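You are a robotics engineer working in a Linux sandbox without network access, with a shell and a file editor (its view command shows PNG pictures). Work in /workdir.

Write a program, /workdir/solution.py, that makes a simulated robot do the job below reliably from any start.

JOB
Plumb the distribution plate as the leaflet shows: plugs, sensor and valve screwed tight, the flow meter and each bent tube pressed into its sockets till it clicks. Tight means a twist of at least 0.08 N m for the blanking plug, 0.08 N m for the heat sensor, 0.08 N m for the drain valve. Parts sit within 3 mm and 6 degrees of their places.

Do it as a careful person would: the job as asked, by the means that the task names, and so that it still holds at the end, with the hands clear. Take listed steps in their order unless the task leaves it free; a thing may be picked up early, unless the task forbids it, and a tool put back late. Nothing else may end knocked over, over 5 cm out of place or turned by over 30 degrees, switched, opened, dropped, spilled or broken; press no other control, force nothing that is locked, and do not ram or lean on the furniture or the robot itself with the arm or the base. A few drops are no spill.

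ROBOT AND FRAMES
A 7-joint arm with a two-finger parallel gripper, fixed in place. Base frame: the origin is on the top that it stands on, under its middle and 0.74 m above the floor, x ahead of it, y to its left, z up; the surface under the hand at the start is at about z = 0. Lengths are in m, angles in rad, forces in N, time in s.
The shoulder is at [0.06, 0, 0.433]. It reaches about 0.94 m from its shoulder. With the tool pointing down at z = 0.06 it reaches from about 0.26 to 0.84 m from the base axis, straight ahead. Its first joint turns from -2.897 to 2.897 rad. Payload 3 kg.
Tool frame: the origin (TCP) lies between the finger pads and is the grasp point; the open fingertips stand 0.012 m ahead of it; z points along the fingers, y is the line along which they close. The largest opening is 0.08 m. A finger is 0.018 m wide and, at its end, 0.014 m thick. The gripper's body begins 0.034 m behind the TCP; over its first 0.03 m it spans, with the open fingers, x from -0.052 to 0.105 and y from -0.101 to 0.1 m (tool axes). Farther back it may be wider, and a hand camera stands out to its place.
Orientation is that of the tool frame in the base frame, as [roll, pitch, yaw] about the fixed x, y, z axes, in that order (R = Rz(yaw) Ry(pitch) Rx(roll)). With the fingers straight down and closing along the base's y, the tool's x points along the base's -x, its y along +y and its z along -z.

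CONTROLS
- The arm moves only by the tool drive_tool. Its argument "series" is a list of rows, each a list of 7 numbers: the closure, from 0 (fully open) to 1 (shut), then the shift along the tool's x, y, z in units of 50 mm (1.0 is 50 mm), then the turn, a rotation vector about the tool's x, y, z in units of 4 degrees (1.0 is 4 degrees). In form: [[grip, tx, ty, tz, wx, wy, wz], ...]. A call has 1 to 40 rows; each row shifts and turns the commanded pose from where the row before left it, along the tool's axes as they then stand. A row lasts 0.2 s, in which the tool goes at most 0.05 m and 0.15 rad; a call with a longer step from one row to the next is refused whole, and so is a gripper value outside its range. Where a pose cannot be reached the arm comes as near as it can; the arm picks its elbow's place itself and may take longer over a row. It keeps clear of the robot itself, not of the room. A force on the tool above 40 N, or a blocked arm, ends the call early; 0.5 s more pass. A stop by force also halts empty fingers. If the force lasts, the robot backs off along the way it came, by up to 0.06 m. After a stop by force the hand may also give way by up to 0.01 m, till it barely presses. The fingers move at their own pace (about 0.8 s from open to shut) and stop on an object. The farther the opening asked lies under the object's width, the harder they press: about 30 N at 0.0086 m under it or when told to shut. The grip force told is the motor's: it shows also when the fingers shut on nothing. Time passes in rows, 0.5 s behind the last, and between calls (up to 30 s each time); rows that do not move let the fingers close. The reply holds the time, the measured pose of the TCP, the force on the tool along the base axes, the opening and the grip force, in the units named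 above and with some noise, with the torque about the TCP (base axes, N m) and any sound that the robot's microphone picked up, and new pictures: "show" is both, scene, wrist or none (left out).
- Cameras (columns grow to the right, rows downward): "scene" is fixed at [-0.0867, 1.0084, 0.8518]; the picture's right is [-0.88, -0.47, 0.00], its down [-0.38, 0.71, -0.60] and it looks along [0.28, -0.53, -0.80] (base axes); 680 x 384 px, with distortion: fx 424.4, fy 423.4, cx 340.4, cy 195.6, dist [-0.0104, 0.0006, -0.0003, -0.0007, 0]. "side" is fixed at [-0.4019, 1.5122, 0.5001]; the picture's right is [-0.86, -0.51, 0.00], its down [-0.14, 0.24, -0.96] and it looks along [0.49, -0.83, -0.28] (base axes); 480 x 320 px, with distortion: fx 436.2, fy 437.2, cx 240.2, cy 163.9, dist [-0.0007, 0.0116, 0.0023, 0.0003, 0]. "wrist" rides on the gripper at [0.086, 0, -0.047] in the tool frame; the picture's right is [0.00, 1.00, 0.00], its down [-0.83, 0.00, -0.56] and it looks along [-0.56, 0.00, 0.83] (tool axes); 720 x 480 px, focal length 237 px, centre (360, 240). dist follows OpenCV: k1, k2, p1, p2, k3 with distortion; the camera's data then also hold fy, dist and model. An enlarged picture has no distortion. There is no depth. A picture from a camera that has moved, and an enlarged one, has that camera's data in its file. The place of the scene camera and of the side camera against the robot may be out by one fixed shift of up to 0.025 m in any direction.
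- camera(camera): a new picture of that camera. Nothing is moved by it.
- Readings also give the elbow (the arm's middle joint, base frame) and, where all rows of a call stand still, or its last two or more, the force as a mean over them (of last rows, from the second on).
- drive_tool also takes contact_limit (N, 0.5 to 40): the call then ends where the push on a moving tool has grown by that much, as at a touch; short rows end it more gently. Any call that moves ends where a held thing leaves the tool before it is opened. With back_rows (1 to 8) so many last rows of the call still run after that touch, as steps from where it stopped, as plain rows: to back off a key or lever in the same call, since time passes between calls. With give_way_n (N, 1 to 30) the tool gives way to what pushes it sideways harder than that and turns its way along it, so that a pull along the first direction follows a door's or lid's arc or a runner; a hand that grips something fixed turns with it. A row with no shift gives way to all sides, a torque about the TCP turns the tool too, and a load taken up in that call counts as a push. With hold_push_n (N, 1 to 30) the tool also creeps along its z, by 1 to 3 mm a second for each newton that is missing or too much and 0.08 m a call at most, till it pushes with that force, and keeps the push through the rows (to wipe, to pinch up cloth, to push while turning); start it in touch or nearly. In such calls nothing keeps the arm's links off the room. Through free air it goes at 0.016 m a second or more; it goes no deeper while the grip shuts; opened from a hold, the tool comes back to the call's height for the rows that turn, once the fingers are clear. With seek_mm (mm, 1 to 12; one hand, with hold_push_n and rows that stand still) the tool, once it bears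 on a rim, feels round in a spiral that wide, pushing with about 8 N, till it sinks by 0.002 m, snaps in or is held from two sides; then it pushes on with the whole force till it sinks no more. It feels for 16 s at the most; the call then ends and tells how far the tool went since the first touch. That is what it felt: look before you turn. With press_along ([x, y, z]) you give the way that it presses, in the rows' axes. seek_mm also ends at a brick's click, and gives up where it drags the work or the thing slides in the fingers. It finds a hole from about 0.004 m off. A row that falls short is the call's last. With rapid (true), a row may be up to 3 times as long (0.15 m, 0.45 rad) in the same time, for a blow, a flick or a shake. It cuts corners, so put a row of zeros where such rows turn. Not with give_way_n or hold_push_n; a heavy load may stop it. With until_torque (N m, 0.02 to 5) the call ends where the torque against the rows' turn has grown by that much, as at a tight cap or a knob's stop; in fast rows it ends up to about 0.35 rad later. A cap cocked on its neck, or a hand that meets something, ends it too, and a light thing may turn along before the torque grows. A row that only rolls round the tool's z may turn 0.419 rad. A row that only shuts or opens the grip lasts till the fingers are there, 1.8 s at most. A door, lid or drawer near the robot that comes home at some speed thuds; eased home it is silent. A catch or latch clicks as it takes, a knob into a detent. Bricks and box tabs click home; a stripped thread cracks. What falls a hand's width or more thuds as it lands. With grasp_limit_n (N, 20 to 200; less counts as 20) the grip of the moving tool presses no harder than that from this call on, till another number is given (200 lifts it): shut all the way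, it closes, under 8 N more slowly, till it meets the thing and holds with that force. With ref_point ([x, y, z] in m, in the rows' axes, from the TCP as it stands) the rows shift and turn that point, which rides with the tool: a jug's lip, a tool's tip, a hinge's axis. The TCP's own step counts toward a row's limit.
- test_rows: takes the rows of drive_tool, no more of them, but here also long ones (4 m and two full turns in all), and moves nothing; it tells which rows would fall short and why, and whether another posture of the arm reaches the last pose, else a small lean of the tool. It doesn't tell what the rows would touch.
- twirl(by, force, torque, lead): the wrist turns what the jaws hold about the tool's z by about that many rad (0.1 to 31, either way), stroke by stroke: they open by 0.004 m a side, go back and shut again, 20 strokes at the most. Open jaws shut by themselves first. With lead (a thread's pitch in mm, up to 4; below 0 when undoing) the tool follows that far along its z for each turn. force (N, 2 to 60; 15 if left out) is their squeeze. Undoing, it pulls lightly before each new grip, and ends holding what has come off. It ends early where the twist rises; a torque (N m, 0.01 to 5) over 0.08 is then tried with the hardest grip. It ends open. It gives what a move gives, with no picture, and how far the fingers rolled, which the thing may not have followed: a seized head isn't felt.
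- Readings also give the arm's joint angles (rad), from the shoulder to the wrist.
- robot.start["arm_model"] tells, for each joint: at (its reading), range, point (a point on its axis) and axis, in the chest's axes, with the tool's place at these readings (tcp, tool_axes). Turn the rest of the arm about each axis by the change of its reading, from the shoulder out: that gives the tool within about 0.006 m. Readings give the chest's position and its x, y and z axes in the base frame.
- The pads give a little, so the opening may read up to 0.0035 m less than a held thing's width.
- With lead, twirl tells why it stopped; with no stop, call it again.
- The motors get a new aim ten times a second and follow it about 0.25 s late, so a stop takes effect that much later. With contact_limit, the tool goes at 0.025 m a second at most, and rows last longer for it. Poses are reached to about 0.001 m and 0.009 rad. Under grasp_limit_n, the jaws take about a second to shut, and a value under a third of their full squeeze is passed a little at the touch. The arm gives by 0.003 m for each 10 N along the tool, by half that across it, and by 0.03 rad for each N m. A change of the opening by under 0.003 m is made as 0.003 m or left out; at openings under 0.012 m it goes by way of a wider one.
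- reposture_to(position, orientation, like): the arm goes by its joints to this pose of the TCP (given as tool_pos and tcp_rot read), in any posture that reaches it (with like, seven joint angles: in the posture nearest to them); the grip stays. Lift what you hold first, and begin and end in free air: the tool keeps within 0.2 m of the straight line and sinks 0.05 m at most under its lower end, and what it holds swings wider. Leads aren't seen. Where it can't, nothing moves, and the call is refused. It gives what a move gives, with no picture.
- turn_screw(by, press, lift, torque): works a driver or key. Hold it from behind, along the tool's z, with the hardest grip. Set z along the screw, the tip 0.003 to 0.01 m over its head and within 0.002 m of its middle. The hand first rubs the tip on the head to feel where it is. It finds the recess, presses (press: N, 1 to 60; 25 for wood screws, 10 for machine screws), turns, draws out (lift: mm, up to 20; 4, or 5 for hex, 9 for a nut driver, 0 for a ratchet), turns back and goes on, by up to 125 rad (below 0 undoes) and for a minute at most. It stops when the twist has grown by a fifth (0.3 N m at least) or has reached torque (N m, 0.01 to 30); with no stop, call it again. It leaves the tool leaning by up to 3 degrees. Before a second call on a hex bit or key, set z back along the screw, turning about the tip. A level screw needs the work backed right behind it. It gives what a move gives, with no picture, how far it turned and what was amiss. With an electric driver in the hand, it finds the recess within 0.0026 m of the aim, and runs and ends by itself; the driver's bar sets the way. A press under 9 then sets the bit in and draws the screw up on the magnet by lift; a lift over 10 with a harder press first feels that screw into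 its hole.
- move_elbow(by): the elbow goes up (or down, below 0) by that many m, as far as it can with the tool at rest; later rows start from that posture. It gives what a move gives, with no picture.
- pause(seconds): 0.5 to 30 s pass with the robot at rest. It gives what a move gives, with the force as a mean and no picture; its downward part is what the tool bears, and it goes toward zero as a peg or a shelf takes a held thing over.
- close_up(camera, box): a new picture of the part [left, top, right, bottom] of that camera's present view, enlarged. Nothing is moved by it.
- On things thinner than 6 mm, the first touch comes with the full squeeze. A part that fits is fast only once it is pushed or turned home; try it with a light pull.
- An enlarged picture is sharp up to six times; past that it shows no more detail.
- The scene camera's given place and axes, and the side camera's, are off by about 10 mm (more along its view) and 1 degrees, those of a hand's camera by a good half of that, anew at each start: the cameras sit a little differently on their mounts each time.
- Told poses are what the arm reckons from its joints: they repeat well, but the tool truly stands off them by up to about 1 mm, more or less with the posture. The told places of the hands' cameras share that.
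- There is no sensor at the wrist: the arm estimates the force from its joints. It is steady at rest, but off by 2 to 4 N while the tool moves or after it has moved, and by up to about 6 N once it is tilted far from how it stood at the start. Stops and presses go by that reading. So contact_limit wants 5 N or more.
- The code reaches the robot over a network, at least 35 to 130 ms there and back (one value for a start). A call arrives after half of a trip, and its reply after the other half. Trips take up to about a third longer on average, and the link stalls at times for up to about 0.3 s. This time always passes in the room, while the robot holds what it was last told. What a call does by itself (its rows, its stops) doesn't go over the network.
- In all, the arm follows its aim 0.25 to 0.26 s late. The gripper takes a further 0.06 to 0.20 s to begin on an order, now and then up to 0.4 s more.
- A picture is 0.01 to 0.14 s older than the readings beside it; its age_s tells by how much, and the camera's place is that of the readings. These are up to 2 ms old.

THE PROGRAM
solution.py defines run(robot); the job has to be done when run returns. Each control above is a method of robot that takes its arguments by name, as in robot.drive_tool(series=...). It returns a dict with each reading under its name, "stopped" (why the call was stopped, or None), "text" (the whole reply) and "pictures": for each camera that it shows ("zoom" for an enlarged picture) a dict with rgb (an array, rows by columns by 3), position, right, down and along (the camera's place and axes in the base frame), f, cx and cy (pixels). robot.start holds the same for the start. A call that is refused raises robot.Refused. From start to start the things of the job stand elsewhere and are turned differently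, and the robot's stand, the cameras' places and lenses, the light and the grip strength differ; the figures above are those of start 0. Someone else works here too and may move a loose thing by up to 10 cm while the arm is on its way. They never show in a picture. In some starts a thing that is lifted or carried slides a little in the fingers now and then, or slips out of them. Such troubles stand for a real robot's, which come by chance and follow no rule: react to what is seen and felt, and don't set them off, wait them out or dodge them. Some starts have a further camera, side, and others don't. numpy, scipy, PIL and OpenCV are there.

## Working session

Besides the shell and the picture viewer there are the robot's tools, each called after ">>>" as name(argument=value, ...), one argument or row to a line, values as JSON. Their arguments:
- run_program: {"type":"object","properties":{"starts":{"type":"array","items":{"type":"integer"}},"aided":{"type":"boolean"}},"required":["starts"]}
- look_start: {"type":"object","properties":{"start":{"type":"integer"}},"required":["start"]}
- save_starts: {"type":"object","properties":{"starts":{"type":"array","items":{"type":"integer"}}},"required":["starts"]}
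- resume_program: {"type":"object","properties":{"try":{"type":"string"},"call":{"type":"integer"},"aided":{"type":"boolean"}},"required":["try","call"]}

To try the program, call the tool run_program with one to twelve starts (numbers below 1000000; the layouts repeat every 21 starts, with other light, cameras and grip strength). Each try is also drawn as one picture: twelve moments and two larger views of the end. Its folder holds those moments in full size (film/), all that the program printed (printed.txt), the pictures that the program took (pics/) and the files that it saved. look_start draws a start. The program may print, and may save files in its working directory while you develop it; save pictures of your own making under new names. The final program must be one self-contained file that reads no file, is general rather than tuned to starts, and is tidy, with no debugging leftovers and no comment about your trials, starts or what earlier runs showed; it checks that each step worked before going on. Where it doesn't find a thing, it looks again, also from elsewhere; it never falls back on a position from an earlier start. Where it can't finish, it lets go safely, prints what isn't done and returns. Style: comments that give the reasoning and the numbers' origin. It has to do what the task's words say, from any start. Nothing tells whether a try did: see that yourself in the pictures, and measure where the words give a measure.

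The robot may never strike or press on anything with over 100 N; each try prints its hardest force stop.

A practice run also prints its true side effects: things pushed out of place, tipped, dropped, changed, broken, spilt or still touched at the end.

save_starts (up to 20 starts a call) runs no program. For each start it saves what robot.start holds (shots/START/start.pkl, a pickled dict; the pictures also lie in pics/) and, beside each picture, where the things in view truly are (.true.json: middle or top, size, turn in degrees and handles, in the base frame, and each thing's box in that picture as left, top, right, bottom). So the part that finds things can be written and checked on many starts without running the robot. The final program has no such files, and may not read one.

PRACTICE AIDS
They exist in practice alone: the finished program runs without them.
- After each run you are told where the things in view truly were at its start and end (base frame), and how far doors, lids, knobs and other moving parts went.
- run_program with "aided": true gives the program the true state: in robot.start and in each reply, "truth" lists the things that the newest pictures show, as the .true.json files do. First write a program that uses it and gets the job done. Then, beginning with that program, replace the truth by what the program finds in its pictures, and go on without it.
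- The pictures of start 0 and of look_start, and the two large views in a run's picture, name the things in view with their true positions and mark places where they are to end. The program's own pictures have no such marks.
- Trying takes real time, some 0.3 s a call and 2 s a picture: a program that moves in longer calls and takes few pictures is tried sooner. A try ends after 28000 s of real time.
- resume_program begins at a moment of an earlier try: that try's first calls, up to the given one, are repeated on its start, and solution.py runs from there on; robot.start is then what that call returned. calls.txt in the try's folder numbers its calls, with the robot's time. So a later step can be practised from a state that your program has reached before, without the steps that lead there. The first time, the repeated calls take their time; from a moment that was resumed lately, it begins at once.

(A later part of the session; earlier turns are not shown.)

```bash
cd /workdir; cat src/30_view.py src/38_track.py; ls src; cat build.sh
```

```text
# ------------------------------------------------------------------------------------------------
# Pictures, and the plate as a calibration target
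# ------------------------------------------------------------------------------------------------

# The hand's camera in the tool frame, as the robot's description gives it.
CAMERA = frame(rot(-Y * 0.5962) @ rot(Z * np.pi / 2), [0.086, 0, -0.0475])
FOCAL, CENTRE, PICTURE = 236.6, np.array([360, 240]), np.array([720, 480])
TONE = np.float32([1.5, 0.004, 0.01])


class Seat:
    """How the hand's camera truly sits, and how the arm's error makes pictures drift with their height."""

    def __init__(self, error=np.zeros(8)):
        self.camera, self.drift = CAMERA @ nudge(error), np.r_[error[6:8], 0]

    def place(self, hand):
        pose = hand @ self.camera
        return shifted(pose, self.drift * (pose[2, 3] - 0.12))      # the camera works about 0.12 m up


class View:
    """A picture with the pose of its camera and, for the hand's camera, the hand's pose and opening."""

    def __init__(self, picture, pose, hand=None, opening=OPEN):
        self.rgb, self.f = picture['rgb'], picture['f']
        self.size = np.array(self.rgb.shape[1::-1])
        self.centre = np.array([picture['cx'], picture['cy']]) - 0.5
        self.pose, self.hand, self.opening = pose, hand, opening

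    @property
    def eye(self):
        return self.pose[:3, 3]

    # What is derived from the picture is kept in bytes, since dozens of views are held at a time.

    @cached_property
    def smooth(self):
        return cv2.GaussianBlur(self.rgb, (0, 0), 1.0)

    @cached_property
    def faint(self):
        """The edge energy that barely counts. Blank table fills much of any picture, so its lower quartile is grain."""
        return np.float32(12 * np.percentile(gradients(self.smooth)[1][::4, ::4], 25) + 4)

    @cached_property
    def edges(self):
        """The edge field about a level of 128, and that level as a third channel, which is 0 outside the picture."""
        return cv2.convertScaleAbs(cv2.merge([edge_field(self.smooth, self.faint), np.zeros(self.size[::-1], np.float32)]),
                                   alpha=127, beta=128)

    @cached_property
    def soft_edges(self):
        """The edges blurred by 1.2 mm on the table."""
        return cv2.GaussianBlur(self.edges, (0, 0), 0.0012 * self.f / self.eye[2])

    @cached_property
    def tones(self):
        """Hue in degrees, saturation and value, in steps of TONE, after the table is made a grey of value 1."""
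        few = self.smooth[::6, ::6].reshape(-1, 3).astype(np.float32)
        pale = few[np.ptp(few, axis=1) <= np.maximum(0.22 * few.max(1), np.percentile(np.ptp(few, axis=1), 10))]
        grey = np.median(pale[pale.sum(1) >= np.median(pale.sum(1))], 0)
        return cv2.convertScaleAbs(cv2.cvtColor(self.smooth / (grey + np.float32(1)), cv2.COLOR_RGB2HSV) / TONE)

    def reduced(self, by):
        """The same view with fewer pixels."""
        size = 12 * max(1, round(self.size[0] / max(by, 1) / 12)) * self.size // self.size[0]
        by = self.size[0] / size[0]
        cx, cy = (self.centre + 0.5) / by
        picture = {'rgb': cv2.resize(self.rgb, size.tolist(), interpolation=cv2.INTER_AREA), 'f': self.f / by}
        return View({**picture, 'cx': cx, 'cy': cy}, self.pose, self.hand, self.opening)

    def grained(self, point, grain):
        """The same view with pixels no finer than grain at the point, since edge scores depend on their size."""
        return self.reduced(grain * self.f / length(point - self.eye))

    def pixels(self, points):
        q = (points - self.eye) @ self.pose[:3, :3]
        return q[..., :2] / np.maximum(q[..., 2:], 1e-3) * self.f + self.centre

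    def box_round(self, points, margin):
        """The part of the picture, of the same shape, that holds the points; pictures are sharp up to six times."""
        uv = np.clip(self.pixels(np.asarray(points)), 0, self.size)
        half = self.size / 2 * np.clip(((np.ptp(uv, axis=0) + 2 * margin) / self.size).max(), 1 / 6, 1)
        middle = np.clip((uv.min(0) + uv.max(0)) / 2, half, self.size - half)
        return np.round(np.r_[middle - half, middle + half]).astype(int).tolist()

    def shows(self, uv, margin=0):
        return ((uv >= margin) & (uv <= self.size - 1 - margin)).all(-1)

    def overhead(self, image, T, xs, ys, z=0.0):
        """The image as it falls on the plane z of frame T, sampled at the evenly spaced xs, ys."""
        grid = np.array([[xs[1] - xs[0], 0, xs[0]], [0, ys[1] - ys[0], ys[0]], [0, 0, z], [0, 0, 1]])
        lens = np.array([[self.f, 0, self.centre[0]], [0, self.f, self.centre[1]], [0, 0, 1]])
        return cv2.warpPerspective(image, lens @ (inv(self.pose) @ T @ grid)[:3], (len(xs), len(ys)),
                                   flags=cv2.INTER_LINEAR | cv2.WARP_INVERSE_MAP)


def sample(image, uv, how=cv2.INTER_LINEAR):
    """Samples at an (n, m, 2) array of pixels; 0 outside the image."""
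    return cv2.remap(image, uv.astype(np.float32), None, how)


def sample_edges(edges, uv):
    """The edge field at the pixels, and 1 for those within the picture."""
    values = sample(edges, uv) * np.float32(1 / 128)
    return values[..., :2] - values[..., 2:], values[..., 2]


def gradients(image):
    """The colour gradient as a vector at twice its angle, and its energy."""
    gx, gy = cv2.Scharr(image, cv2.CV_32F, 1, 0, scale=1 / 32), cv2.Scharr(image, cv2.CV_32F, 0, 1, scale=1 / 32)
    xx, yy, xy = (cv2.transform(product, np.ones((1, 3))) for product in (gx * gx, gy * gy, gx * gy))
    return cv2.merge([xx - yy, 2 * xy]), xx + yy


def edge_field(image, faint):
    """Edges as vectors at twice their angle: as long as 1 for any clear edge, and 0 on average in clutter."""
    vectors, energy = gradients(image)
    return vectors / (energy + faint)[..., None]


def channel_stencil(res, yaw):
    """The blue channels of a plate turned by yaw, drawn at res m a pixel."""
    fine, R = res / 4, rot(Z * yaw)
    half = np.ceil(abs(R[:2, :2]) @ [0.15, 0.1] / res).astype(int)
    image = np.zeros(8 * half[::-1] + 4, np.uint8)
    at = {n: tuple(np.round((R @ node(n))[:2] / fine + 4 * half + 1.5).astype(int).tolist()) for n in NODES}
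    for a, b in CHANNELS:
        cv2.line(image, at[a], at[b], 255, int(2 * CHANNEL_HALF_WIDTH / fine))
    for n in NODES:
        cv2.circle(image, at[n], int(SOCKET_RADIUS / fine), 0, -1)
    return cv2.resize(image, None, fx=0.25, fy=0.25, interpolation=cv2.INTER_AREA).astype(np.float32), half


def match_plate(view, around, reach, yaws, res):
    """Correlates the picture with the channels' pattern near a pose. Gives the score and the pose."""
    rgb = view.rgb.astype(np.float32)
    blue = (rgb[..., 2] - rgb[..., 0]) / (rgb.sum(-1) + 60)
    blue = np.clip(blue - cv2.GaussianBlur(blue, (0, 0), view.f * 0.04), -0.05, 0.1)
    axis = np.arange(-reach - 0.19, reach + 0.19, res)
    top = view.overhead(blue, around, axis, axis, PLATE_TOP)
    top += 0.004 * (np.indices(top.shape).sum(0) % 2)      # a faint chequer keeps blank areas from scoring
    best = -1.0, around
    for yaw in yaws:
        stencil, half = channel_stencil(res, yaw)
        _, score, _, at = cv2.minMaxLoc(cv2.matchTemplate(top, stencil, cv2.TM_CCOEFF_NORMED))
        if score > best[0]:
            best = score, around @ frame(rot(Z * yaw), [*axis[at + half], 0])
    return best


def search_plate(view):
    """The plate anywhere within the arm's reach."""
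    _, rough = match_plate(view, frame(p=[*SHOULDER, 0]), 0.75, np.arange(0, 360, 5) * DEG, 0.005)
    return match_plate(view, rough, 0.02, np.arange(-4, 5) * DEG, 0.002)


def channel_borders():
    """Points on the long sides of the blue channels, with their outward normals."""
    points, normals = [], []
    for a, b in CHANNELS:
        a, b = node(a, PLATE_TOP), node(b, PLATE_TOP)
        along = unit(b - a)
        for s in np.arange(0.002, length(b - a), 0.003):
            for normal in np.cross(Z, along), np.cross(along, Z):
                points.append(a + s * along + CHANNEL_HALF_WIDTH * normal)
                normals.append(normal)
    return np.array(points), np.array(normals)


def measure_channels(view, plate, reach):
    """Finds the channels' borders within reach pixels: model points, pixels and pixel normals."""
    points, normals = channel_borders()
    sight = put(inv(plate), view.eye) - points
    nodes = np.array([node(n)[:2] for n in NODES])
    keep = np.ones(len(points), bool)
    for height in np.linspace(0, SOCKET_TOP - PLATE_TOP, 5):        # not behind a socket
        passing = (points + sight * height / sight[:, 2:])[:, None, :2]
        keep &= length(passing - nodes).min(1) > SOCKET_RADIUS + 0.0025
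    uv = view.pixels(put(plate, points))
    keep &= view.shows(uv, reach + 4)
    points, normals, uv = points[keep], normals[keep], uv[keep]
    if len(points) == 0:
        return points, uv, uv
    along = unit(view.pixels(put(plate, points + 1e-3 * np.cross(normals, Z))) - uv)
    across = along[:, ::-1] * [1, -1]
    across *= np.sign(((view.pixels(put(plate, points + 1e-3 * normals)) - uv) * across).sum(1))[:, None]
    image = view.rgb[..., 2] - np.float32(0.4) * view.rgb[..., 0]
    s = np.arange(-reach - 1, reach + 1.1, 0.5)
    line = uv[:, None] + across[:, None] * s[:, None]
    profile = np.mean([sample(image, line + k * along[:, None]) for k in (-1.5, -0.5, 0.5, 1.5)], 0)
    offset, height = peaks(profile[:, :-2] - profile[:, 2:], s[1:-1])
    good = height > 4
    return points[good], (uv + across * offset[:, None])[good], across[good]


def peaks(curves, s):
    """Place (by a parabola through the top) and height of each row's maximum; 0 high at a row's end."""
    i = curves[:, 1:-1].argmax(1) + 1
    a, b, c = (curves[np.arange(len(i)), i + k] for k in (-1, 0, 1))
    offset = 0.5 * (a - c) / np.minimum(a - 2 * b + c, -1e-6)
    return s[i] + np.clip(offset, -1, 1) * (s[1] - s[0]), np.where((b >= a) & (b >= c), b, 0)


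def misfit(view, plate, marks):
    points, uv, across = marks
    return ((view.pixels(put(plate, points)) - uv) * across).sum(1)


def track_plate(view, plate, reaches, sigma):
    """Fits the plate's pose in one picture; sigma holds its six coordinates near the given pose."""
    step, marks = np.zeros(6), None
    for reach in reaches:
        marks = measure_channels(view, plate @ nudge(step), reach)
        if len(marks[0]) < 20:
            return plate, None
        fit = least_squares(lambda s: np.r_[misfit(view, plate @ nudge(s), marks), s / sigma], step,
                            loss='cauchy', f_scale=reach / 5, x_scale=1e-3)
        step = fit.x
    good = abs(fit.fun[:-6]) < 0.8
    return plate @ nudge(step), [m[good] for m in marks] if good.mean() > 0.5 else None


def adjust(seen, plate, start):
    """The camera's seat and the plate's pose that explain the marks of all pictures best."""
    # The seat is off by some mm and half a degree; the plate is level on the table at z = 0.
    sigma = np.array([0.005, 0.005, 0.01, 0.009, 0.009, 0.009, 0.005, 0.005, 1, 1, 0.0004, 0.001, 0.001, 1])

    def residuals(x):
        parts, seat = [x / sigma], Seat(x)
        for view, marks in seen:
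            view.pose = seat.place(view.hand)
            # A picture's marks share the arm's error of about 0.4 pixels, so they count as six readings.
            parts.append(misfit(view, plate @ nudge(x[8:]), marks) / 0.4 * np.sqrt(6 / max(len(marks[0]), 100)))
        return np.concatenate(parts)

    return least_squares(residuals, start, x_scale=1e-3).x


def calibrate(views, plate):
    """Solves for the camera's true seat on the hand and the plate's pose together."""
    loose, tight = np.array([0.02] * 3 + [0.03] * 3), np.array([0.001] * 3 + [0.003] * 3)
    seen = []
    for view in views:
        score, guess = match_plate(view, plate, 0.03, np.arange(-3, 4) * DEG, 0.002)
        _, marks = track_plate(view, guess, (5, 3, 2), loose)
        if score > 0.35 and marks is not None and len(marks[0]) > 100:
            seen.append((view, marks))
    if len(seen) < 3:
        raise Trouble('the plate shows in too few pictures')
    x = adjust(seen, plate, np.zeros(14))
    seen = []
    for view in views:                  # with the first estimate, glimpses of the plate count too
        view.pose = Seat(x).place(view.hand)
        _, marks = track_plate(view, plate @ nudge(x[8:]), (6, 3, 2), tight)
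        if marks is not None and len(marks[0]) > 30:
            seen.append((view, marks))
    x = adjust(seen, plate, x)
    seat, plate = Seat(x), plate @ nudge(x[8:])
    for view in views:
        view.pose = seat.place(view.hand)
    if len(seen) < 5 or np.median([np.median(abs(misfit(view, plate, marks))) for view, marks in seen]) > 0.8:
        raise Trouble('the pictures of the plate disagree')
    return seat, plate


def calibrate_fixed(views, plate):
    """The fixed camera's true pose, from the picture that shows most of the plate; None if none shows enough."""
    most, pose = 100, None
    for view in views:
        _, guess = match_plate(view, plate, 0.08, np.arange(-4, 5) * DEG, 0.002)
        seen, marks = track_plate(view, guess, (5, 3, 2), np.array([0.02] * 3 + [0.03] * 3))
        if marks is not None and len(marks[0]) > most:
            most, pose = len(marks[0]), plate @ inv(seen) @ view.pose
    return pose

# ------------------------------------------------------------------------------------------------
# Fitting a model's outline to the edges in pictures
# ------------------------------------------------------------------------------------------------


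def doubled(normals):
    x, y = normals[..., 0], normals[..., 1]
    return np.stack([x * x - y * y, 2 * x * y], -1) / (x * x + y * y + 1e-12)[..., None]


def edge_curves(model, T, view, hidden, offsets):
    """Samples the edge strength across the model's outline, at offsets in m.

    Gives the curves, their weights, and how a step of the pose and a shift of the picture move each.
    """
    points, tangents, weight = model.contour(put(inv(T), view.eye))
    uv = view.pixels(put(T, points))
    seen = view.shows(uv, 6) & (put(inv(view.pose) @ T, points)[:, 2] > 0.02)
    seen[seen] = ~hidden(put(T, points[seen]), view)
    points, tangents, weight, uv = points[seen], tangents[seen], weight[seen], uv[seen]
    if len(points) == 0:
        return np.zeros((0, len(offsets))), weight, np.zeros((0, 8))
    across = unit(np.cross(tangents, put(inv(T), view.eye) - points))
    along = view.pixels(put(T, points + 0.0005 * tangents)) - uv
    normal = unit(along[:, ::-1] * [1, -1])
    scale = ((view.pixels(put(T, points + 0.001 * across)) - uv) * normal).sum(1) / 0.001
    line = uv[:, None] + (normal * scale[:, None])[:, None] * offsets[:, None]
    field = np.mean([sample_edges(view.edges, line + k * along[:, None])[0] for k in (-1.2, -0.4, 0.4, 1.2)], 0)
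    slopes = np.c_[across, np.cross(points, across), across @ T[:3, :3].T @ view.pose[:3, :2]]
    return (field * doubled(normal)[:, None]).sum(2), weight, slopes


def fit_outline(model, T, views, hidden, sigma, reach=0.002, wobble=0.0005, pivot=np.eye(4)):
    """Moves the pose till the outline lies on edges, starting with those within about reach.

    sigma tells how well the pose's six coordinates are known, in the frame pivot of the model. The
    arm's error lets each picture but the last one shift by about wobble. Gives the pose and, for each
    view, the edge strength summed along the outline and the most that this sum could be.
    """
    start, shifts = T, np.zeros((len(views), 2))
    back = pivot[:3, :3].T
    in_pivot = np.block([[back, back @ np.cross(pivot[:3, 3], np.eye(3))], [0 * back, back]])
    stiffness = block_diag(in_pivot.T / np.square(sigma) @ in_pivot,
                           np.diag(np.repeat([wobble] * (len(views) - 1) + [1e-6], 2) ** -2))
    for width in np.geomspace(reach, 0.00035, 5):
        offsets = np.linspace(-1, 1, 61) * (3 * width + 2 * wobble)
        parts = [edge_curves(model, T, view, hidden, offsets) for view in views]
        curves, weight, slopes = (np.concatenate(column) for column in zip(*parts))
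        owner = np.repeat(np.arange(len(views)), [len(part[1]) for part in parts])
        J = np.zeros((len(owner), 3 + len(views), 2))
        J[:, :3], J[np.arange(len(owner)), 3 + owner] = slopes[:, :6].reshape(-1, 3, 2), slopes[:, 6:]
        J = J.reshape(len(owner), len(stiffness))
        change = inv(start) @ T
        moved = np.r_[change[:3, 3], rotvec(change[:3, :3]), 0 * shifts.ravel()]
        step = np.r_[np.zeros(6), shifts.ravel()]
        for _ in range(12):
            near = np.maximum(curves, 0) ** 2 * np.exp(-0.5 * ((offsets - (J @ step)[:, None]) / width) ** 2)
            mass = near.sum(1) * (offsets[1] - offsets[0])
            target = near @ offsets / (near.sum(1) + 1e-9)
            # Neighbouring lines share their errors, so ten of them count as one reading.
            w = weight * mass / (mass + 0.0003) / (10 * width ** 2)
            step = np.linalg.solve(J.T @ (J * w[:, None]) + stiffness, J.T @ (w * target) - stiffness @ moved)
        T, shifts = T @ nudge(step[:6]), step[6:].reshape(-1, 2)
    near = np.exp(-0.5 * ((offsets - (J @ step)[:, None]) / 0.0003) ** 2) + 1e-9
    strength = (curves * near).sum(1) / near.sum(1)
    weight = np.concatenate([balanced(part[1], part[2][:, :3]) for part in parts])
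    return T, np.bincount(owner, strength * weight, len(views)), np.bincount(owner, weight, len(views))
10_base.py
15_plan.py
20_arm.py
30_view.py
35_shape.py
38_track.py
40_parts.py
45_world.py
50_find.py
55_motion.py
60_sight.py
65_stock.py
70_grasp.py
80_work.py
#!/bin/bash
# build.sh [dev file]: concatenates the sources, optionally with a development tail
cd /workdir
if [ -n "$1" ]; then cat src/*.py dev/exp_head.py "$@" > solution.py; else cat src/*.py > solution.py; fi
cat src/*.py > dev/lib.py
python3 -m py_compile solution.py && rm -rf __pycache__
python3 dev/check.py dev/lib.py
grep -h "^def \|^class " src/*.py | sed 's/[(:].*//' | sort | uniq -d
```

```bash
cd /workdir; awk 'length>120{print FILENAME":"FNR": "$0}' src/*.py; cat /tmp/k4.out | cut -c1-330
```

```text
src/20_arm.py:124:         return not any(self.note(self.robot.drive_tool(series=some, **options))['stopped'] for some in batches(rows, 40))
src/30_view.py:50:         return cv2.convertScaleAbs(cv2.merge([edge_field(self.smooth, self.faint), np.zeros(self.size[::-1], np.float32)]),
src/40_parts.py:121:     bars = [(np.array([x, y, z]), X) for x in np.arange(-4, 5) * 0.006 for y, z in ((0, 0.04), (0, 0.021), (0.012, 0.0305))]
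src/45_world.py:47:         return hides([Thing(Model(fingers(view.opening) + PALM[:1 if on_hand else None]), view.hand), *things], points, view.eye)
src/45_world.py:79:     return Model([box([-0.21, 0, -0.16], [0.21, 0.302, 0], LEAFLET_FACE)], [straight(*put(LEAFLET_FACE, pair)) for pair in ends])
src/45_world.py:84: LEAFLET_BODY = Model([box([-0.214, 0, -0.16], [0.214, 0.306, 0], LEAFLET_FACE), box([-0.214, -0.005, 0], [0.214, 0.01, 0.006])])
src/45_world.py:86: BOARDS = [board([0.184, 0.22, 0.02]), board([0.19, 0.16, 0.02], [rod([0.075, 0.018, 0.02], [0.075, 0.018, 0.084], 0.005)]),
src/45_world.py:91: STAND = Thing(Model([box([-0.25, -0.1305, 0.065], [0.1475, 0.2165, 0.102]), rod([-0.01, 0.045, 0], [-0.01, 0.045, 0.07], 0.125),
src/45_world.py:92:                      rod([0.04, 0, 0.1], [0.04, 0, 0.3], 0.095), rod([-0.2, 0.16, 0.1], [-0.2, 0.16, 1], 0.07)]), np.eye(4))
src/50_find.py:68:     """1 for poses in which a part can rest, 0.5 for those that float, topple or graze something, 0 within a known thing."""
src/50_find.py:90:     inner, outer = (cv2.boxFilter(wood / (count + 0.1), -1, tuple((size + more).tolist()), normalize=False) for more in (0, 12))
src/50_find.py:94:     pose, found, seen = fit_outline(model, shifted(plate, plate[:3, :3] @ [xs[i], ys[j], 0]), views, screen([]), sigma, 0.003)
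src/50_find.py:110:                            for yaw in np.arange(-20, 20.1, 0.7) * DEG]), LEAFLET.outline[level & (LEAFLET.outline[:, 0] ** 2 < 0.03)])
src/50_find.py:111:     pose = best(np.array([T @ frame(p=X * x) for T in rough[:20] for x in np.arange(-0.2, 0.2, 0.002)]), LEAFLET.outline)[0]
src/55_motion.py:24:     """The room round forearm and wrist, whose balls are 0.06 m in radius. To go with the joints', 0.01 m counts as 0.05."""
src/60_sight.py:120:         merit = np.array([1 - hides(others, points, eye).mean() for eye in eyes]) - 0.03 * abs(spins - polar(self.arm.pose)[5])
src/70_grasp.py:76:             self.turns = frame(rot(Z * (np.arctan2(-part.pose[2, 0], part.pose[2, 1]) + offset[0] * 15 * DEG))) @ kind.turns
src/70_grasp.py:129:             seen[rows] &= ~Shape(fingers(width)).hides(in_hand[rows].reshape(-1, 3), CAMERA[:3, 3]).reshape(rows.sum(), -1)
src/70_grasp.py:167:     clearing = np.where(blocked, [np.inf if thing in cell.waiting else IN_THE_WAY + 2 * lean(thing.model.rests[0]) for thing in others], 0).sum(1)
src/70_grasp.py:206:                 best = Move(part, cost, ends[g][0], grips[g], grips.turns[turn[k]], ends[g][1], blockers[k] | ends[g][2])
src/70_grasp.py:217:     grid = np.array([[x, y, 0] for x in np.arange(-0.38, 0.5 - size, 0.02) for y in np.arange(size - 0.33, 0.33 - size, 0.02)])
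src/70_grasp.py:220:     remote = 0.6 * np.maximum(abs(length(spots[:, :2] - SHOULDER) - 0.53) - 0.1, 0) + 0.02 * length(spots - part.pose[:3, 3])
src/70_grasp.py:284:     rests = sorted([rest for rest in kind.rests if 60 * DEG < lean(rest) < 100 * DEG], key=lambda rest: -rest[2, :3] @ now[2, :3])
src/70_grasp.py:285:     options = [(pose, np.where(grips.rough, np.inf, 1.5 + cost)) for rest in rests[:2] for pose, cost in landings(kind, rest)]
src/80_work.py:37:     pose, found, seen = fit_outline(kind, part.pose, views, screen(cell.things(part)), sigma, 0.0012, 0.0008, move.grip.hold)
```

```bash
cd /workdir; cat /tmp/k4.out; ps aux | grep -v grep | grep python; wc -l src/*.py; ls
```

```text
21 35s n17 tr0.3s top 0.15/0.29 | plug gold:1.00 t0/0 > 0.31 t0/0 | valve 1.74 t22/22 > 0.19 t0/0 | meter red:1.26 t14/14 > 1.90 t4/4 lean90[sw look] > 1.70 t49/40 | orange 0.43 t0/0[sw take]
22 21s n14 tr0.2s top 0.15/0.25 | plug gold:1.00 t0/0 > 0.26 t0/0 | orange 0.43 t0/0[sw take]
agent    10635  0.0  0.0   7696  3268 ?        S    20:50   0:00 timeout 1500 python3 k4.py
   104 src/10_base.py
    20 src/15_plan.py
   147 src/20_arm.py
   277 src/30_view.py
   157 src/35_shape.py
    68 src/38_track.py
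   146 src/40_parts.py
    92 src/45_world.py
   242 src/50_find.py
   171 src/55_motion.py
   129 src/60_sight.py
   112 src/65_stock.py
   368 src/70_grasp.py
   416 src/80_work.py
  2449 total
base_dev.py
build.sh
cache
dev
lg.sh
mont.py
pics
res.sh
runs
shots
solution.py
src
start0
tab.py
```

```bash
cd /workdir; cat src/80_work.py
```

```text
# ------------------------------------------------------------------------------------------------
# Taking and leaving parts
# ------------------------------------------------------------------------------------------------

GIVE = 0.0003           # m for each N that the arm gives along the tool
# Between the pads a part can slide and roll, but hardly shift across or swivel; in the frame of its hold.
SLIP = np.array([0.003, 0.0005, 0.003, 8 * DEG, 4 * DEG, 0.5 * DEG])


class Load:
    """A part in the fingers, with its pose in the tool frame and its width as the fingers read it."""

    def __init__(self, part, grip, pose, width):
        self.part, self.kind, self.grip, self.pose, self.width = part, part.model, grip, pose, width

    @property
    def skin(self):
        return put(self.pose, self.kind.skin[::3])


def check_hold(cell):
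    """Notes where the held part is now, or that it is gone."""
    arm, load = cell.arm, cell.load
    load.part.pose = arm.pose @ load.pose
    if arm.width < 0.005:
        cell.load = None
        lose(cell, load.part)
        raise Trouble(f'the {load.kind.name} is not in the fingers')


def last_look(cell, move):
    """Sees from the standoff that the part is still there, and takes out the arm's error at this posture."""
    part, kind = move.part, move.part.model
    views = part.views + [cell.snap(put(part.pose, kind.skin), 40).grained(put(part.pose, kind.middle), 0.0005)]
    sigma = np.array([0.0015] * 3 + [0.0003 / kind.size] * 3)
    pose, found, seen = fit_outline(kind, part.pose, views, screen(cell.things(part)), sigma, 0.0012, 0.0008, move.grip.hold)
    if seen[-1] > 3 and found[-1] / seen[-1] < 0.4 * found[:-1].sum() / seen[:-1].sum():
        raise Trouble(f'the {kind.name} has been moved')
    point = put(move.turn, move.grip.hold[:3, 3])
    part.pose = shifted(part.pose, put(pose, point) - put(part.pose, point))


def take(cell, move, screwing):
    """Closes the fingers on the part with the move's grip."""
    arm, part, kind, grip = cell.arm, move.part, move.part.model, move.grip
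    arm.grip(grip.width + 2 * cell.play)
    hand = part.pose @ move.turn @ grip.hand
    cell.failed.append(hand)        # till the move has worked
    travel(arm, backed(hand), cell.things(), then=errand(hand, screwing))
    last_look(cell, move)
    part.views = []
    hand = part.pose @ move.turn @ grip.hand
    if not arm.reaches([hand]):
        raise Trouble(f'the {kind.name} is out of reach')
    go(arm, [backed(hand, 0.035)])
    if feel(arm, backed(hand, 0.003)):
        feel(arm, hand)
    # A hand that stopped short will do as long as the pads, which end at z = 0.012, still cover the hold.
    pose = shifted(inv(grip.hand), put(inv(arm.pose), hand[:3, 3]) * [1, 0, 1])
    if put(pose, grip.hold[:3, 3])[2] > 0.0105 or apart(arm.pose, hand)[0] > 0.006:
        raise Trouble(f'the fingers met something on their way to the {kind.name}')
    arm.grip(0)
    cell.load = Load(part, grip, pose, arm.width)
    check_hold(cell)
    if not grip.rough and abs(arm.width - grip.width + 0.0007) > 0.003:
        let_go(cell)
        raise Trouble(f'the fingers did not close squarely on the {kind.name}')


def lift_off(cell):
    """Lifts the held part clear of what it stood in. Tells whether it came free; else it is left as it was."""
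    start = cell.arm.pose
    free = feel(cell.arm, lifted(start, 0.03), 12)
    if not free and cell.arm.width > 0.005:
        feel(cell.arm, start)
    check_hold(cell)
    return free


def let_go(cell):
    """Opens the fingers round the part, and draws them back."""
    arm, load = cell.arm, cell.load
    load.part.pose, cell.load = arm.pose @ load.pose, None
    arm.grip(max(load.width, load.grip.width) + 2 * cell.play)
    if not feel(arm, backed(arm.pose, 0.035)):
        raise Trouble('the fingers are caught')
    go(arm, [backed(arm.pose, STANDOFF - 0.035)])


def relax(arm, idle):
    """Takes the push off, so that the hand does not spring down when it opens."""
    for _ in range(4):
        push = arm.force[2] - idle[2]
        if push < 4:
            break
        go(arm, [lifted(arm.pose, GIVE * (push - 1))], rest=2)


def carry_to(cell, goal, height, screwing=False):
    """Brings the held part to a height over the goal."""
    load, hand = cell.load, goal @ inv(cell.load.pose)
    try:
        travel(cell.arm, lifted(hand, height), cell.things(load.part), load.skin, errand(hand, screwing))
    finally:
        check_hold(cell)


def second_view(cell, part, error=np.eye(4)):
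    """The part as the fixed camera sees it, in a list that is empty if that camera could not be calibrated.

    The hand's camera sees a held tube edge-on, and so cannot tell how far it has slid along the pads.
    error takes the plate's true pose to the one that it seems to have from the hand.
    """
    if not cell.scene_known:
        return []
    view = cell.snap_from_afar(put(part.pose, part.model.skin))
    view.pose = error @ view.pose
    return [view]


def fit_in_hand(cell, views, wobble):
    """Finds the held part's pose anew, also where it has slid by more than a fit reaches. Gives its score."""
    load, hand = cell.load, cell.arm.pose
    kind, hold = load.kind, load.grip.hold
    views = [view.grained(hand[:3, 3], 0.00025) for view in views]

    def fitted(pose, trust):
        pose, found, seen = fit_outline(kind, pose, views, screen(cell.fitted), SLIP, 0.0015, wobble, hold)
        return trust * found.sum() / (seen.sum() + 3), pose

    slips = np.random.default_rng(0).normal(size=(2500, 6)) * SLIP * np.linspace(0.3, 2, 2500)[:, None]
    poses = hand @ load.pose @ hold @ np.array([nudge(slip) for slip in slips]) @ inv(hold)
    poses, scores = climb(kind, poses[np.argsort(-rough_score(kind, poses, views))[:30]], views)
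    others = poses[spread_out(signature(kind, poses), np.argsort(-scores), 0.002, 3)]
    score, pose = best_first([fitted(hand @ load.pose, 1)] + [fitted(pose, 0.9) for pose in others])[0]
    load.pose = inv(hand) @ pose
    check_hold(cell)
    return score


def set_down(cell, goal):
    """Puts the held part down on the table, about at the goal."""
    arm, load = cell.arm, cell.load
    carry_to(cell, goal, 0.025)
    if not load.grip.rough:
        fit_in_hand(cell, second_view(cell, load.part) + [cell.snap(put(load.part.pose, load.kind.skin))], 0.001)
    hand = goal @ inv(load.pose)
    if least_gap(cell.things(load.part), [hand], np.r_[PALM_SKIN, finger_skin(load.width + 2 * cell.play)])[0] < -0.001:
        hand = goal @ load.grip.hand        # the part has slid too far for the hand to make up for it
    feel(arm, lifted(hand, 0.012))
    arm.follow([], rest=3)
    idle = arm.force
    feel(arm, lifted(hand, -0.003), 7)      # a part that leans topples if it falls even a little
    check_hold(cell)
    relax(arm, idle)
    let_go(cell)


# ------------------------------------------------------------------------------------------------
# Fitting parts
# ------------------------------------------------------------------------------------------------

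LEAD = 0.001337         # of the threads, measured over their three turns
TIGHT = 0.15            # N m; nearly twice the least that counts as tight, and the threads bear it
PRESS = 28              # N; push fits need 24 N at most, and the force reading is off by up to 4 N
HOME = 0.002            # seated parts show within 1 mm of their seats, and loose ones stand 2 to 4 mm higher


def look_at_place(cell, part, place):
    """Pictures of the part and its place, and the place as it shows from the hand, with the arm's error in it."""
    # The spacing of the next sockets tells the plate's distance.
    around = put(place, part.model.feet)[:, None] + np.r_[np.eye(3)[:2], -np.eye(3)[:2]] * 0.045
    view = cell.snap(np.r_[put(part.pose, part.model.skin), around.reshape(-1, 3)])
    sigma = np.array([0.001, 0.001, 0.0006, 0.004, 0.004, 0.004])
    plate, found, seen = fit_outline(PLATE, cell.plate, [view], screen(cell.fitted + cell.loose), sigma, 0.0015,
                                     pivot=inv(cell.plate) @ place)
    if found[0] < 0.2 * seen[0]:
        raise Trouble('the plate does not show clearly')
    error = plate @ inv(cell.plate)
    return second_view(cell, part, error) + [view], error @ place


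def aim(cell, place):
    """Looks at the held part over its place. Gives the pose of the hand that puts it there."""
    load = cell.load
    check_hold(cell)
    views, goal = look_at_place(cell, load.part, place)
    if fit_in_hand(cell, views, 0.0002) < 0.2:
        raise Trouble(f'the {load.kind.name} does not show clearly in the fingers')
    hand = goal @ inv(load.pose)
    if load.kind.screwed:           # the hand stays upright, since it is to turn about its own axis
        if tilt(load.pose) > 8 * DEG:
            raise Trouble(f'the {load.kind.name} sits askew in the fingers')
        hand = shifted(place @ load.grip.hand, goal[:3, 3] - (place @ load.grip.hand @ load.pose)[:3, 3])
    points = np.r_[PALM_SKIN, finger_skin(load.width + 0.004)]
    if least_gap(cell.things(load.part), [hand], points)[0] < -0.001 or not cell.arm.reaches([hand]):
        raise Trouble(f'the {load.kind.name} has slid too far in the fingers')
    return hand


def steer(arm, load, hand, heights):
    """Lowers the part to the heights over the hand's goal in turn. Gives how far its feet are off at the end.

    Joints that stand still stick, so errors are best taken out on the way down.
    """
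    for height in heights:
        go(arm, [lifted(hand, height)], 0.004, rest=2)
    feet = put(load.pose, load.kind.feet)
    return length((put(arm.pose, feet) - put(hand, feet))[:, :2]).max()


def bear_down(cell, idle, force, done=lambda: False):
    """Lowers the hand in steps worth 4 N till it pushes with the force, or done() holds. Tells which."""
    for _ in range(30):
        if done():
            return True
        if cell.arm.force[2] - idle[2] > force:
            break
        go(cell.arm, [lifted(cell.arm.pose, -4 * GIVE)], rest=2)
        check_hold(cell)
    return False


def lower_in(cell, place):
    """Sets the held part's feet into their holes. Gives the force that the idle hand reads."""
    arm, load = cell.arm, cell.load
    rim = mouth(load.kind)
    carry_to(cell, place, rim + 0.022, load.kind.screwed)
    steer(arm, load, aim(cell, place), rim + np.array([0.012, 0.008]))
    for _ in range(4):
        hand = aim(cell, place)
        for _ in range(3):
            if steer(arm, load, hand, rim + np.array([0.005, 0.003, 0.0015])) < 0.0004:
                break
        idle = arm.force

        def under(height):
            return arm.pose[2, 3] - hand[2, 3] < height

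        if load.kind.screwed:       # its thread meets the port's 0.3 mm under the rim
            bear_down(cell, idle, 4, lambda: under(rim - 0.002))
            if under(rim + 0.002):
                return idle
        else:                       # its feet slide down to 3 mm over their seats
            if not bear_down(cell, idle, 12, lambda: under(0.005)):
                relax(arm, idle)
                arm.follow([], rest=5, hold_push_n=10, seek_mm=3, press_along=(-arm.pose[2, :3]).tolist())
                check_hold(cell)
            if under(0.007):
                return idle
        relax(arm, idle)
        go(arm, [lifted(hand, rim + 0.008)], 0.004, rest=2)
    raise Trouble(f'the {load.kind.name} does not go into its holes')


def turn(cell, way):
    """Screws the held part in (way 1) or out (-1), stroke by stroke. Gives why the last stroke was stopped."""
    arm, start, turned = cell.arm, cell.arm.pose, 0.0
    for _ in range(round(4.5 * 2 * np.pi / STROKE)):        # the threads have three turns
        reply = arm.note(cell.robot.twirl(by=way * STROKE, lead=way * LEAD * 1000, torque=TIGHT))
        arm.opening, turned = arm.width, turned + abs(reply['fingers rolled'])
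        if reply['stopped']:
            return reply['stopped']
        go(arm, [lifted(start, -way * LEAD * turned / 2 / np.pi)], rest=2)
    return ''


def screw_in(cell):
    """Screws the held part in. Tells whether it came tight."""
    return 'twist' in turn(cell, 1)


def press_in(cell, idle):
    """Presses the held part down till it clicks. Tells whether it did, or else withstands a light pull."""
    arm = cell.arm
    fast = bear_down(cell, idle, PRESS, lambda: any('snap' in sound for sound in arm.sounds))
    relax(arm, idle)
    if not fast:
        start = arm.pose
        go(arm, [lifted(start, 0.003)], rest=3)
        fast = arm.pose[2, 3] - start[2, 3] < 0.0012 and arm.force[2] - idle[2] < -3
        go(arm, [lifted(arm.pose, -0.003)], rest=2)
    return fast


def heights_over_seat(cell, part, place):
    """How high the part's feet show over their seats, in fits from two heights; best first."""
    part.pose = place
    views, goal = look_at_place(cell, part, place)
    views = [view.grained(goal[:3, 3], 0.00025) for view in views]
    sigma = np.array([0.0002, 0.0002, 0.003, 0.01, 0.02, 0.002])
    fits = [fit_outline(part.model, lifted(goal, rise), views, screen(cell.things(part)), sigma, 0.0015, 0.0002)
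            for rise in (0, 0.003)]
    return [put(inv(goal) @ pose, part.model.feet)[:, 2].max() if score > 0.25 else np.inf
            for score, pose in best_first([(found.sum() / (seen.sum() + 3), pose) for pose, found, seen in fits])]


def is_home(cell, part, place):
    """Whether the part is seen to sit at its place. Seen edge-on, a tube does not show its height."""
    if max(heights_over_seat(cell, part, place)) < HOME:
        return True
    hands = cell.vantages(put(place, part.model.middle), 0.2)[0]
    if len(hands):
        sights = unit(carry(hands, CAMERA[None, :3, 3])[:, 0] - place[:3, 3])
        travel(cell.arm, hands[np.argmax(abs(sights @ place[:3, 1]))], cell.things())
    return heights_over_seat(cell, part, place)[0] < HOME


def advance(cell, part, place):
    """Makes one move toward fitting the part. Tells whether it is fitted now."""
    arm = cell.arm
    move = first_move(cell, part, lambda *args: plan_step(*args, place))
    if not move:
        raise Trouble(f'there is no way to take hold of the {part.model.name}')
    begun, last = (move.part is part and in_its_holes(part.model, pose, place) for pose in (part.pose, move.goal))
    part = move.part
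    take(cell, move, begun and part.model.screwed)
    arm.sounds.clear()
    idle = arm.force
    # A thread that has not caught is lifted and aimed anew; a part that stands in its sockets is only pressed.
    if not (begun and last and not part.model.screwed) and lift_off(cell):
        cell.failed.pop()
        if not last:
            set_down(cell, move.goal)
            return False
        idle = lower_in(cell, move.goal)
    elif not begun:
        let_go(cell)
        raise Trouble(f'the {part.model.name} is caught')
    fast = screw_in(cell) if part.model.screwed else press_in(cell, idle)
    let_go(cell)
    if not fast:
        raise Trouble(f"the {part.model.name} did not {'come tight' if part.model.screwed else 'click'}")
    if not is_home(cell, part, move.goal):
        raise Trouble(f'the {part.model.name} does not sit at its place')
    cell.loose.remove(part)
    cell.fitted.append(part)
    if len(cell.loose) + len(cell.fitted) == len(STEPS):
        cell.searches = 0
    return True


# ------------------------------------------------------------------------------------------------
# The job
# ------------------------------------------------------------------------------------------------


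def clear_hand(cell):
    """Puts down what the hand still holds, in the rest that is nearest to how it is held, and draws back."""
    arm, load = cell.arm, cell.load
    if load:
        arm.grip(0)
        check_hold(cell)
        lift_off(cell)
        kind, now = load.kind, load.part.pose
        poses = come_to_rest(kind, now), on_table(kind, now)
        goals = np.concatenate([parking(kind, pose, open_spots(cell, load.part, 3)) for pose in poses])
        costs, blockers = access(cell, load.part, goals, goals @ inv(load.pose), np.full(len(goals), load.width))
        costs += 10 * np.array([len(some) for some in blockers]) + (np.arange(len(goals)) >= len(goals) / 2)
        load.grip = load.grip._replace(hand=inv(load.pose))
        set_down(cell, goals[np.argmin(costs)])
    elif least_gap(cell.things(), [arm.pose], finger_skin(arm.width))[0] < 0.02:
        feel(arm, backed(arm.pose, 0.04))


def persist(cell, action, tries):
    """Repeats the action till it tells of success, and clears the hand after any trouble."""
    troubled = False
    for _ in range(tries):
        try:
            if troubled:
                clear_hand(cell)
            troubled = False
            if action():
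                return True
        except Exception as trouble:        # a refused call or a fit without a result is met like any other trouble
            print(f'Trying again, since {trouble}.')
            troubled = True
    return False


def look_over_table(cell):
    settle_doubts(cell, take_stock(cell, cell.survey()))
    return True


def work_on(cell, kind, place):
    """Finds a part of the kind and advances it by one move. Tells whether it is fitted now."""
    find_missing(cell)
    parts = [part for part in cell.loose if part.model is kind]
    if not parts:
        search_table(cell)
        return False
    part = min(parts, key=lambda part: (not in_its_holes(kind, part.pose, place), part.troubles // 2, lean(part.pose)))
    part.troubles += 1
    fitted = advance(cell, part, place)
    part.troubles -= 1
    return fitted


def withdraw(cell):
    clear_hand(cell)
    cell.arm.follow([lifted(cell.arm.pose, 0.1)])
    return True


def run(robot):
    cell = Cell(robot)
    if persist(cell, lambda: look_over_table(cell), 3):
        for kind, place in STEPS:
            if not persist(cell, lambda: work_on(cell, kind, cell.plate @ place), 16):
                break
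    persist(cell, lambda: withdraw(cell), 3)
    left = [kind.name for kind, _ in STEPS[len(cell.fitted):]]
    print('Not done: ' + ', '.join(left) + '.' if left else 'All parts are fitted.')
```

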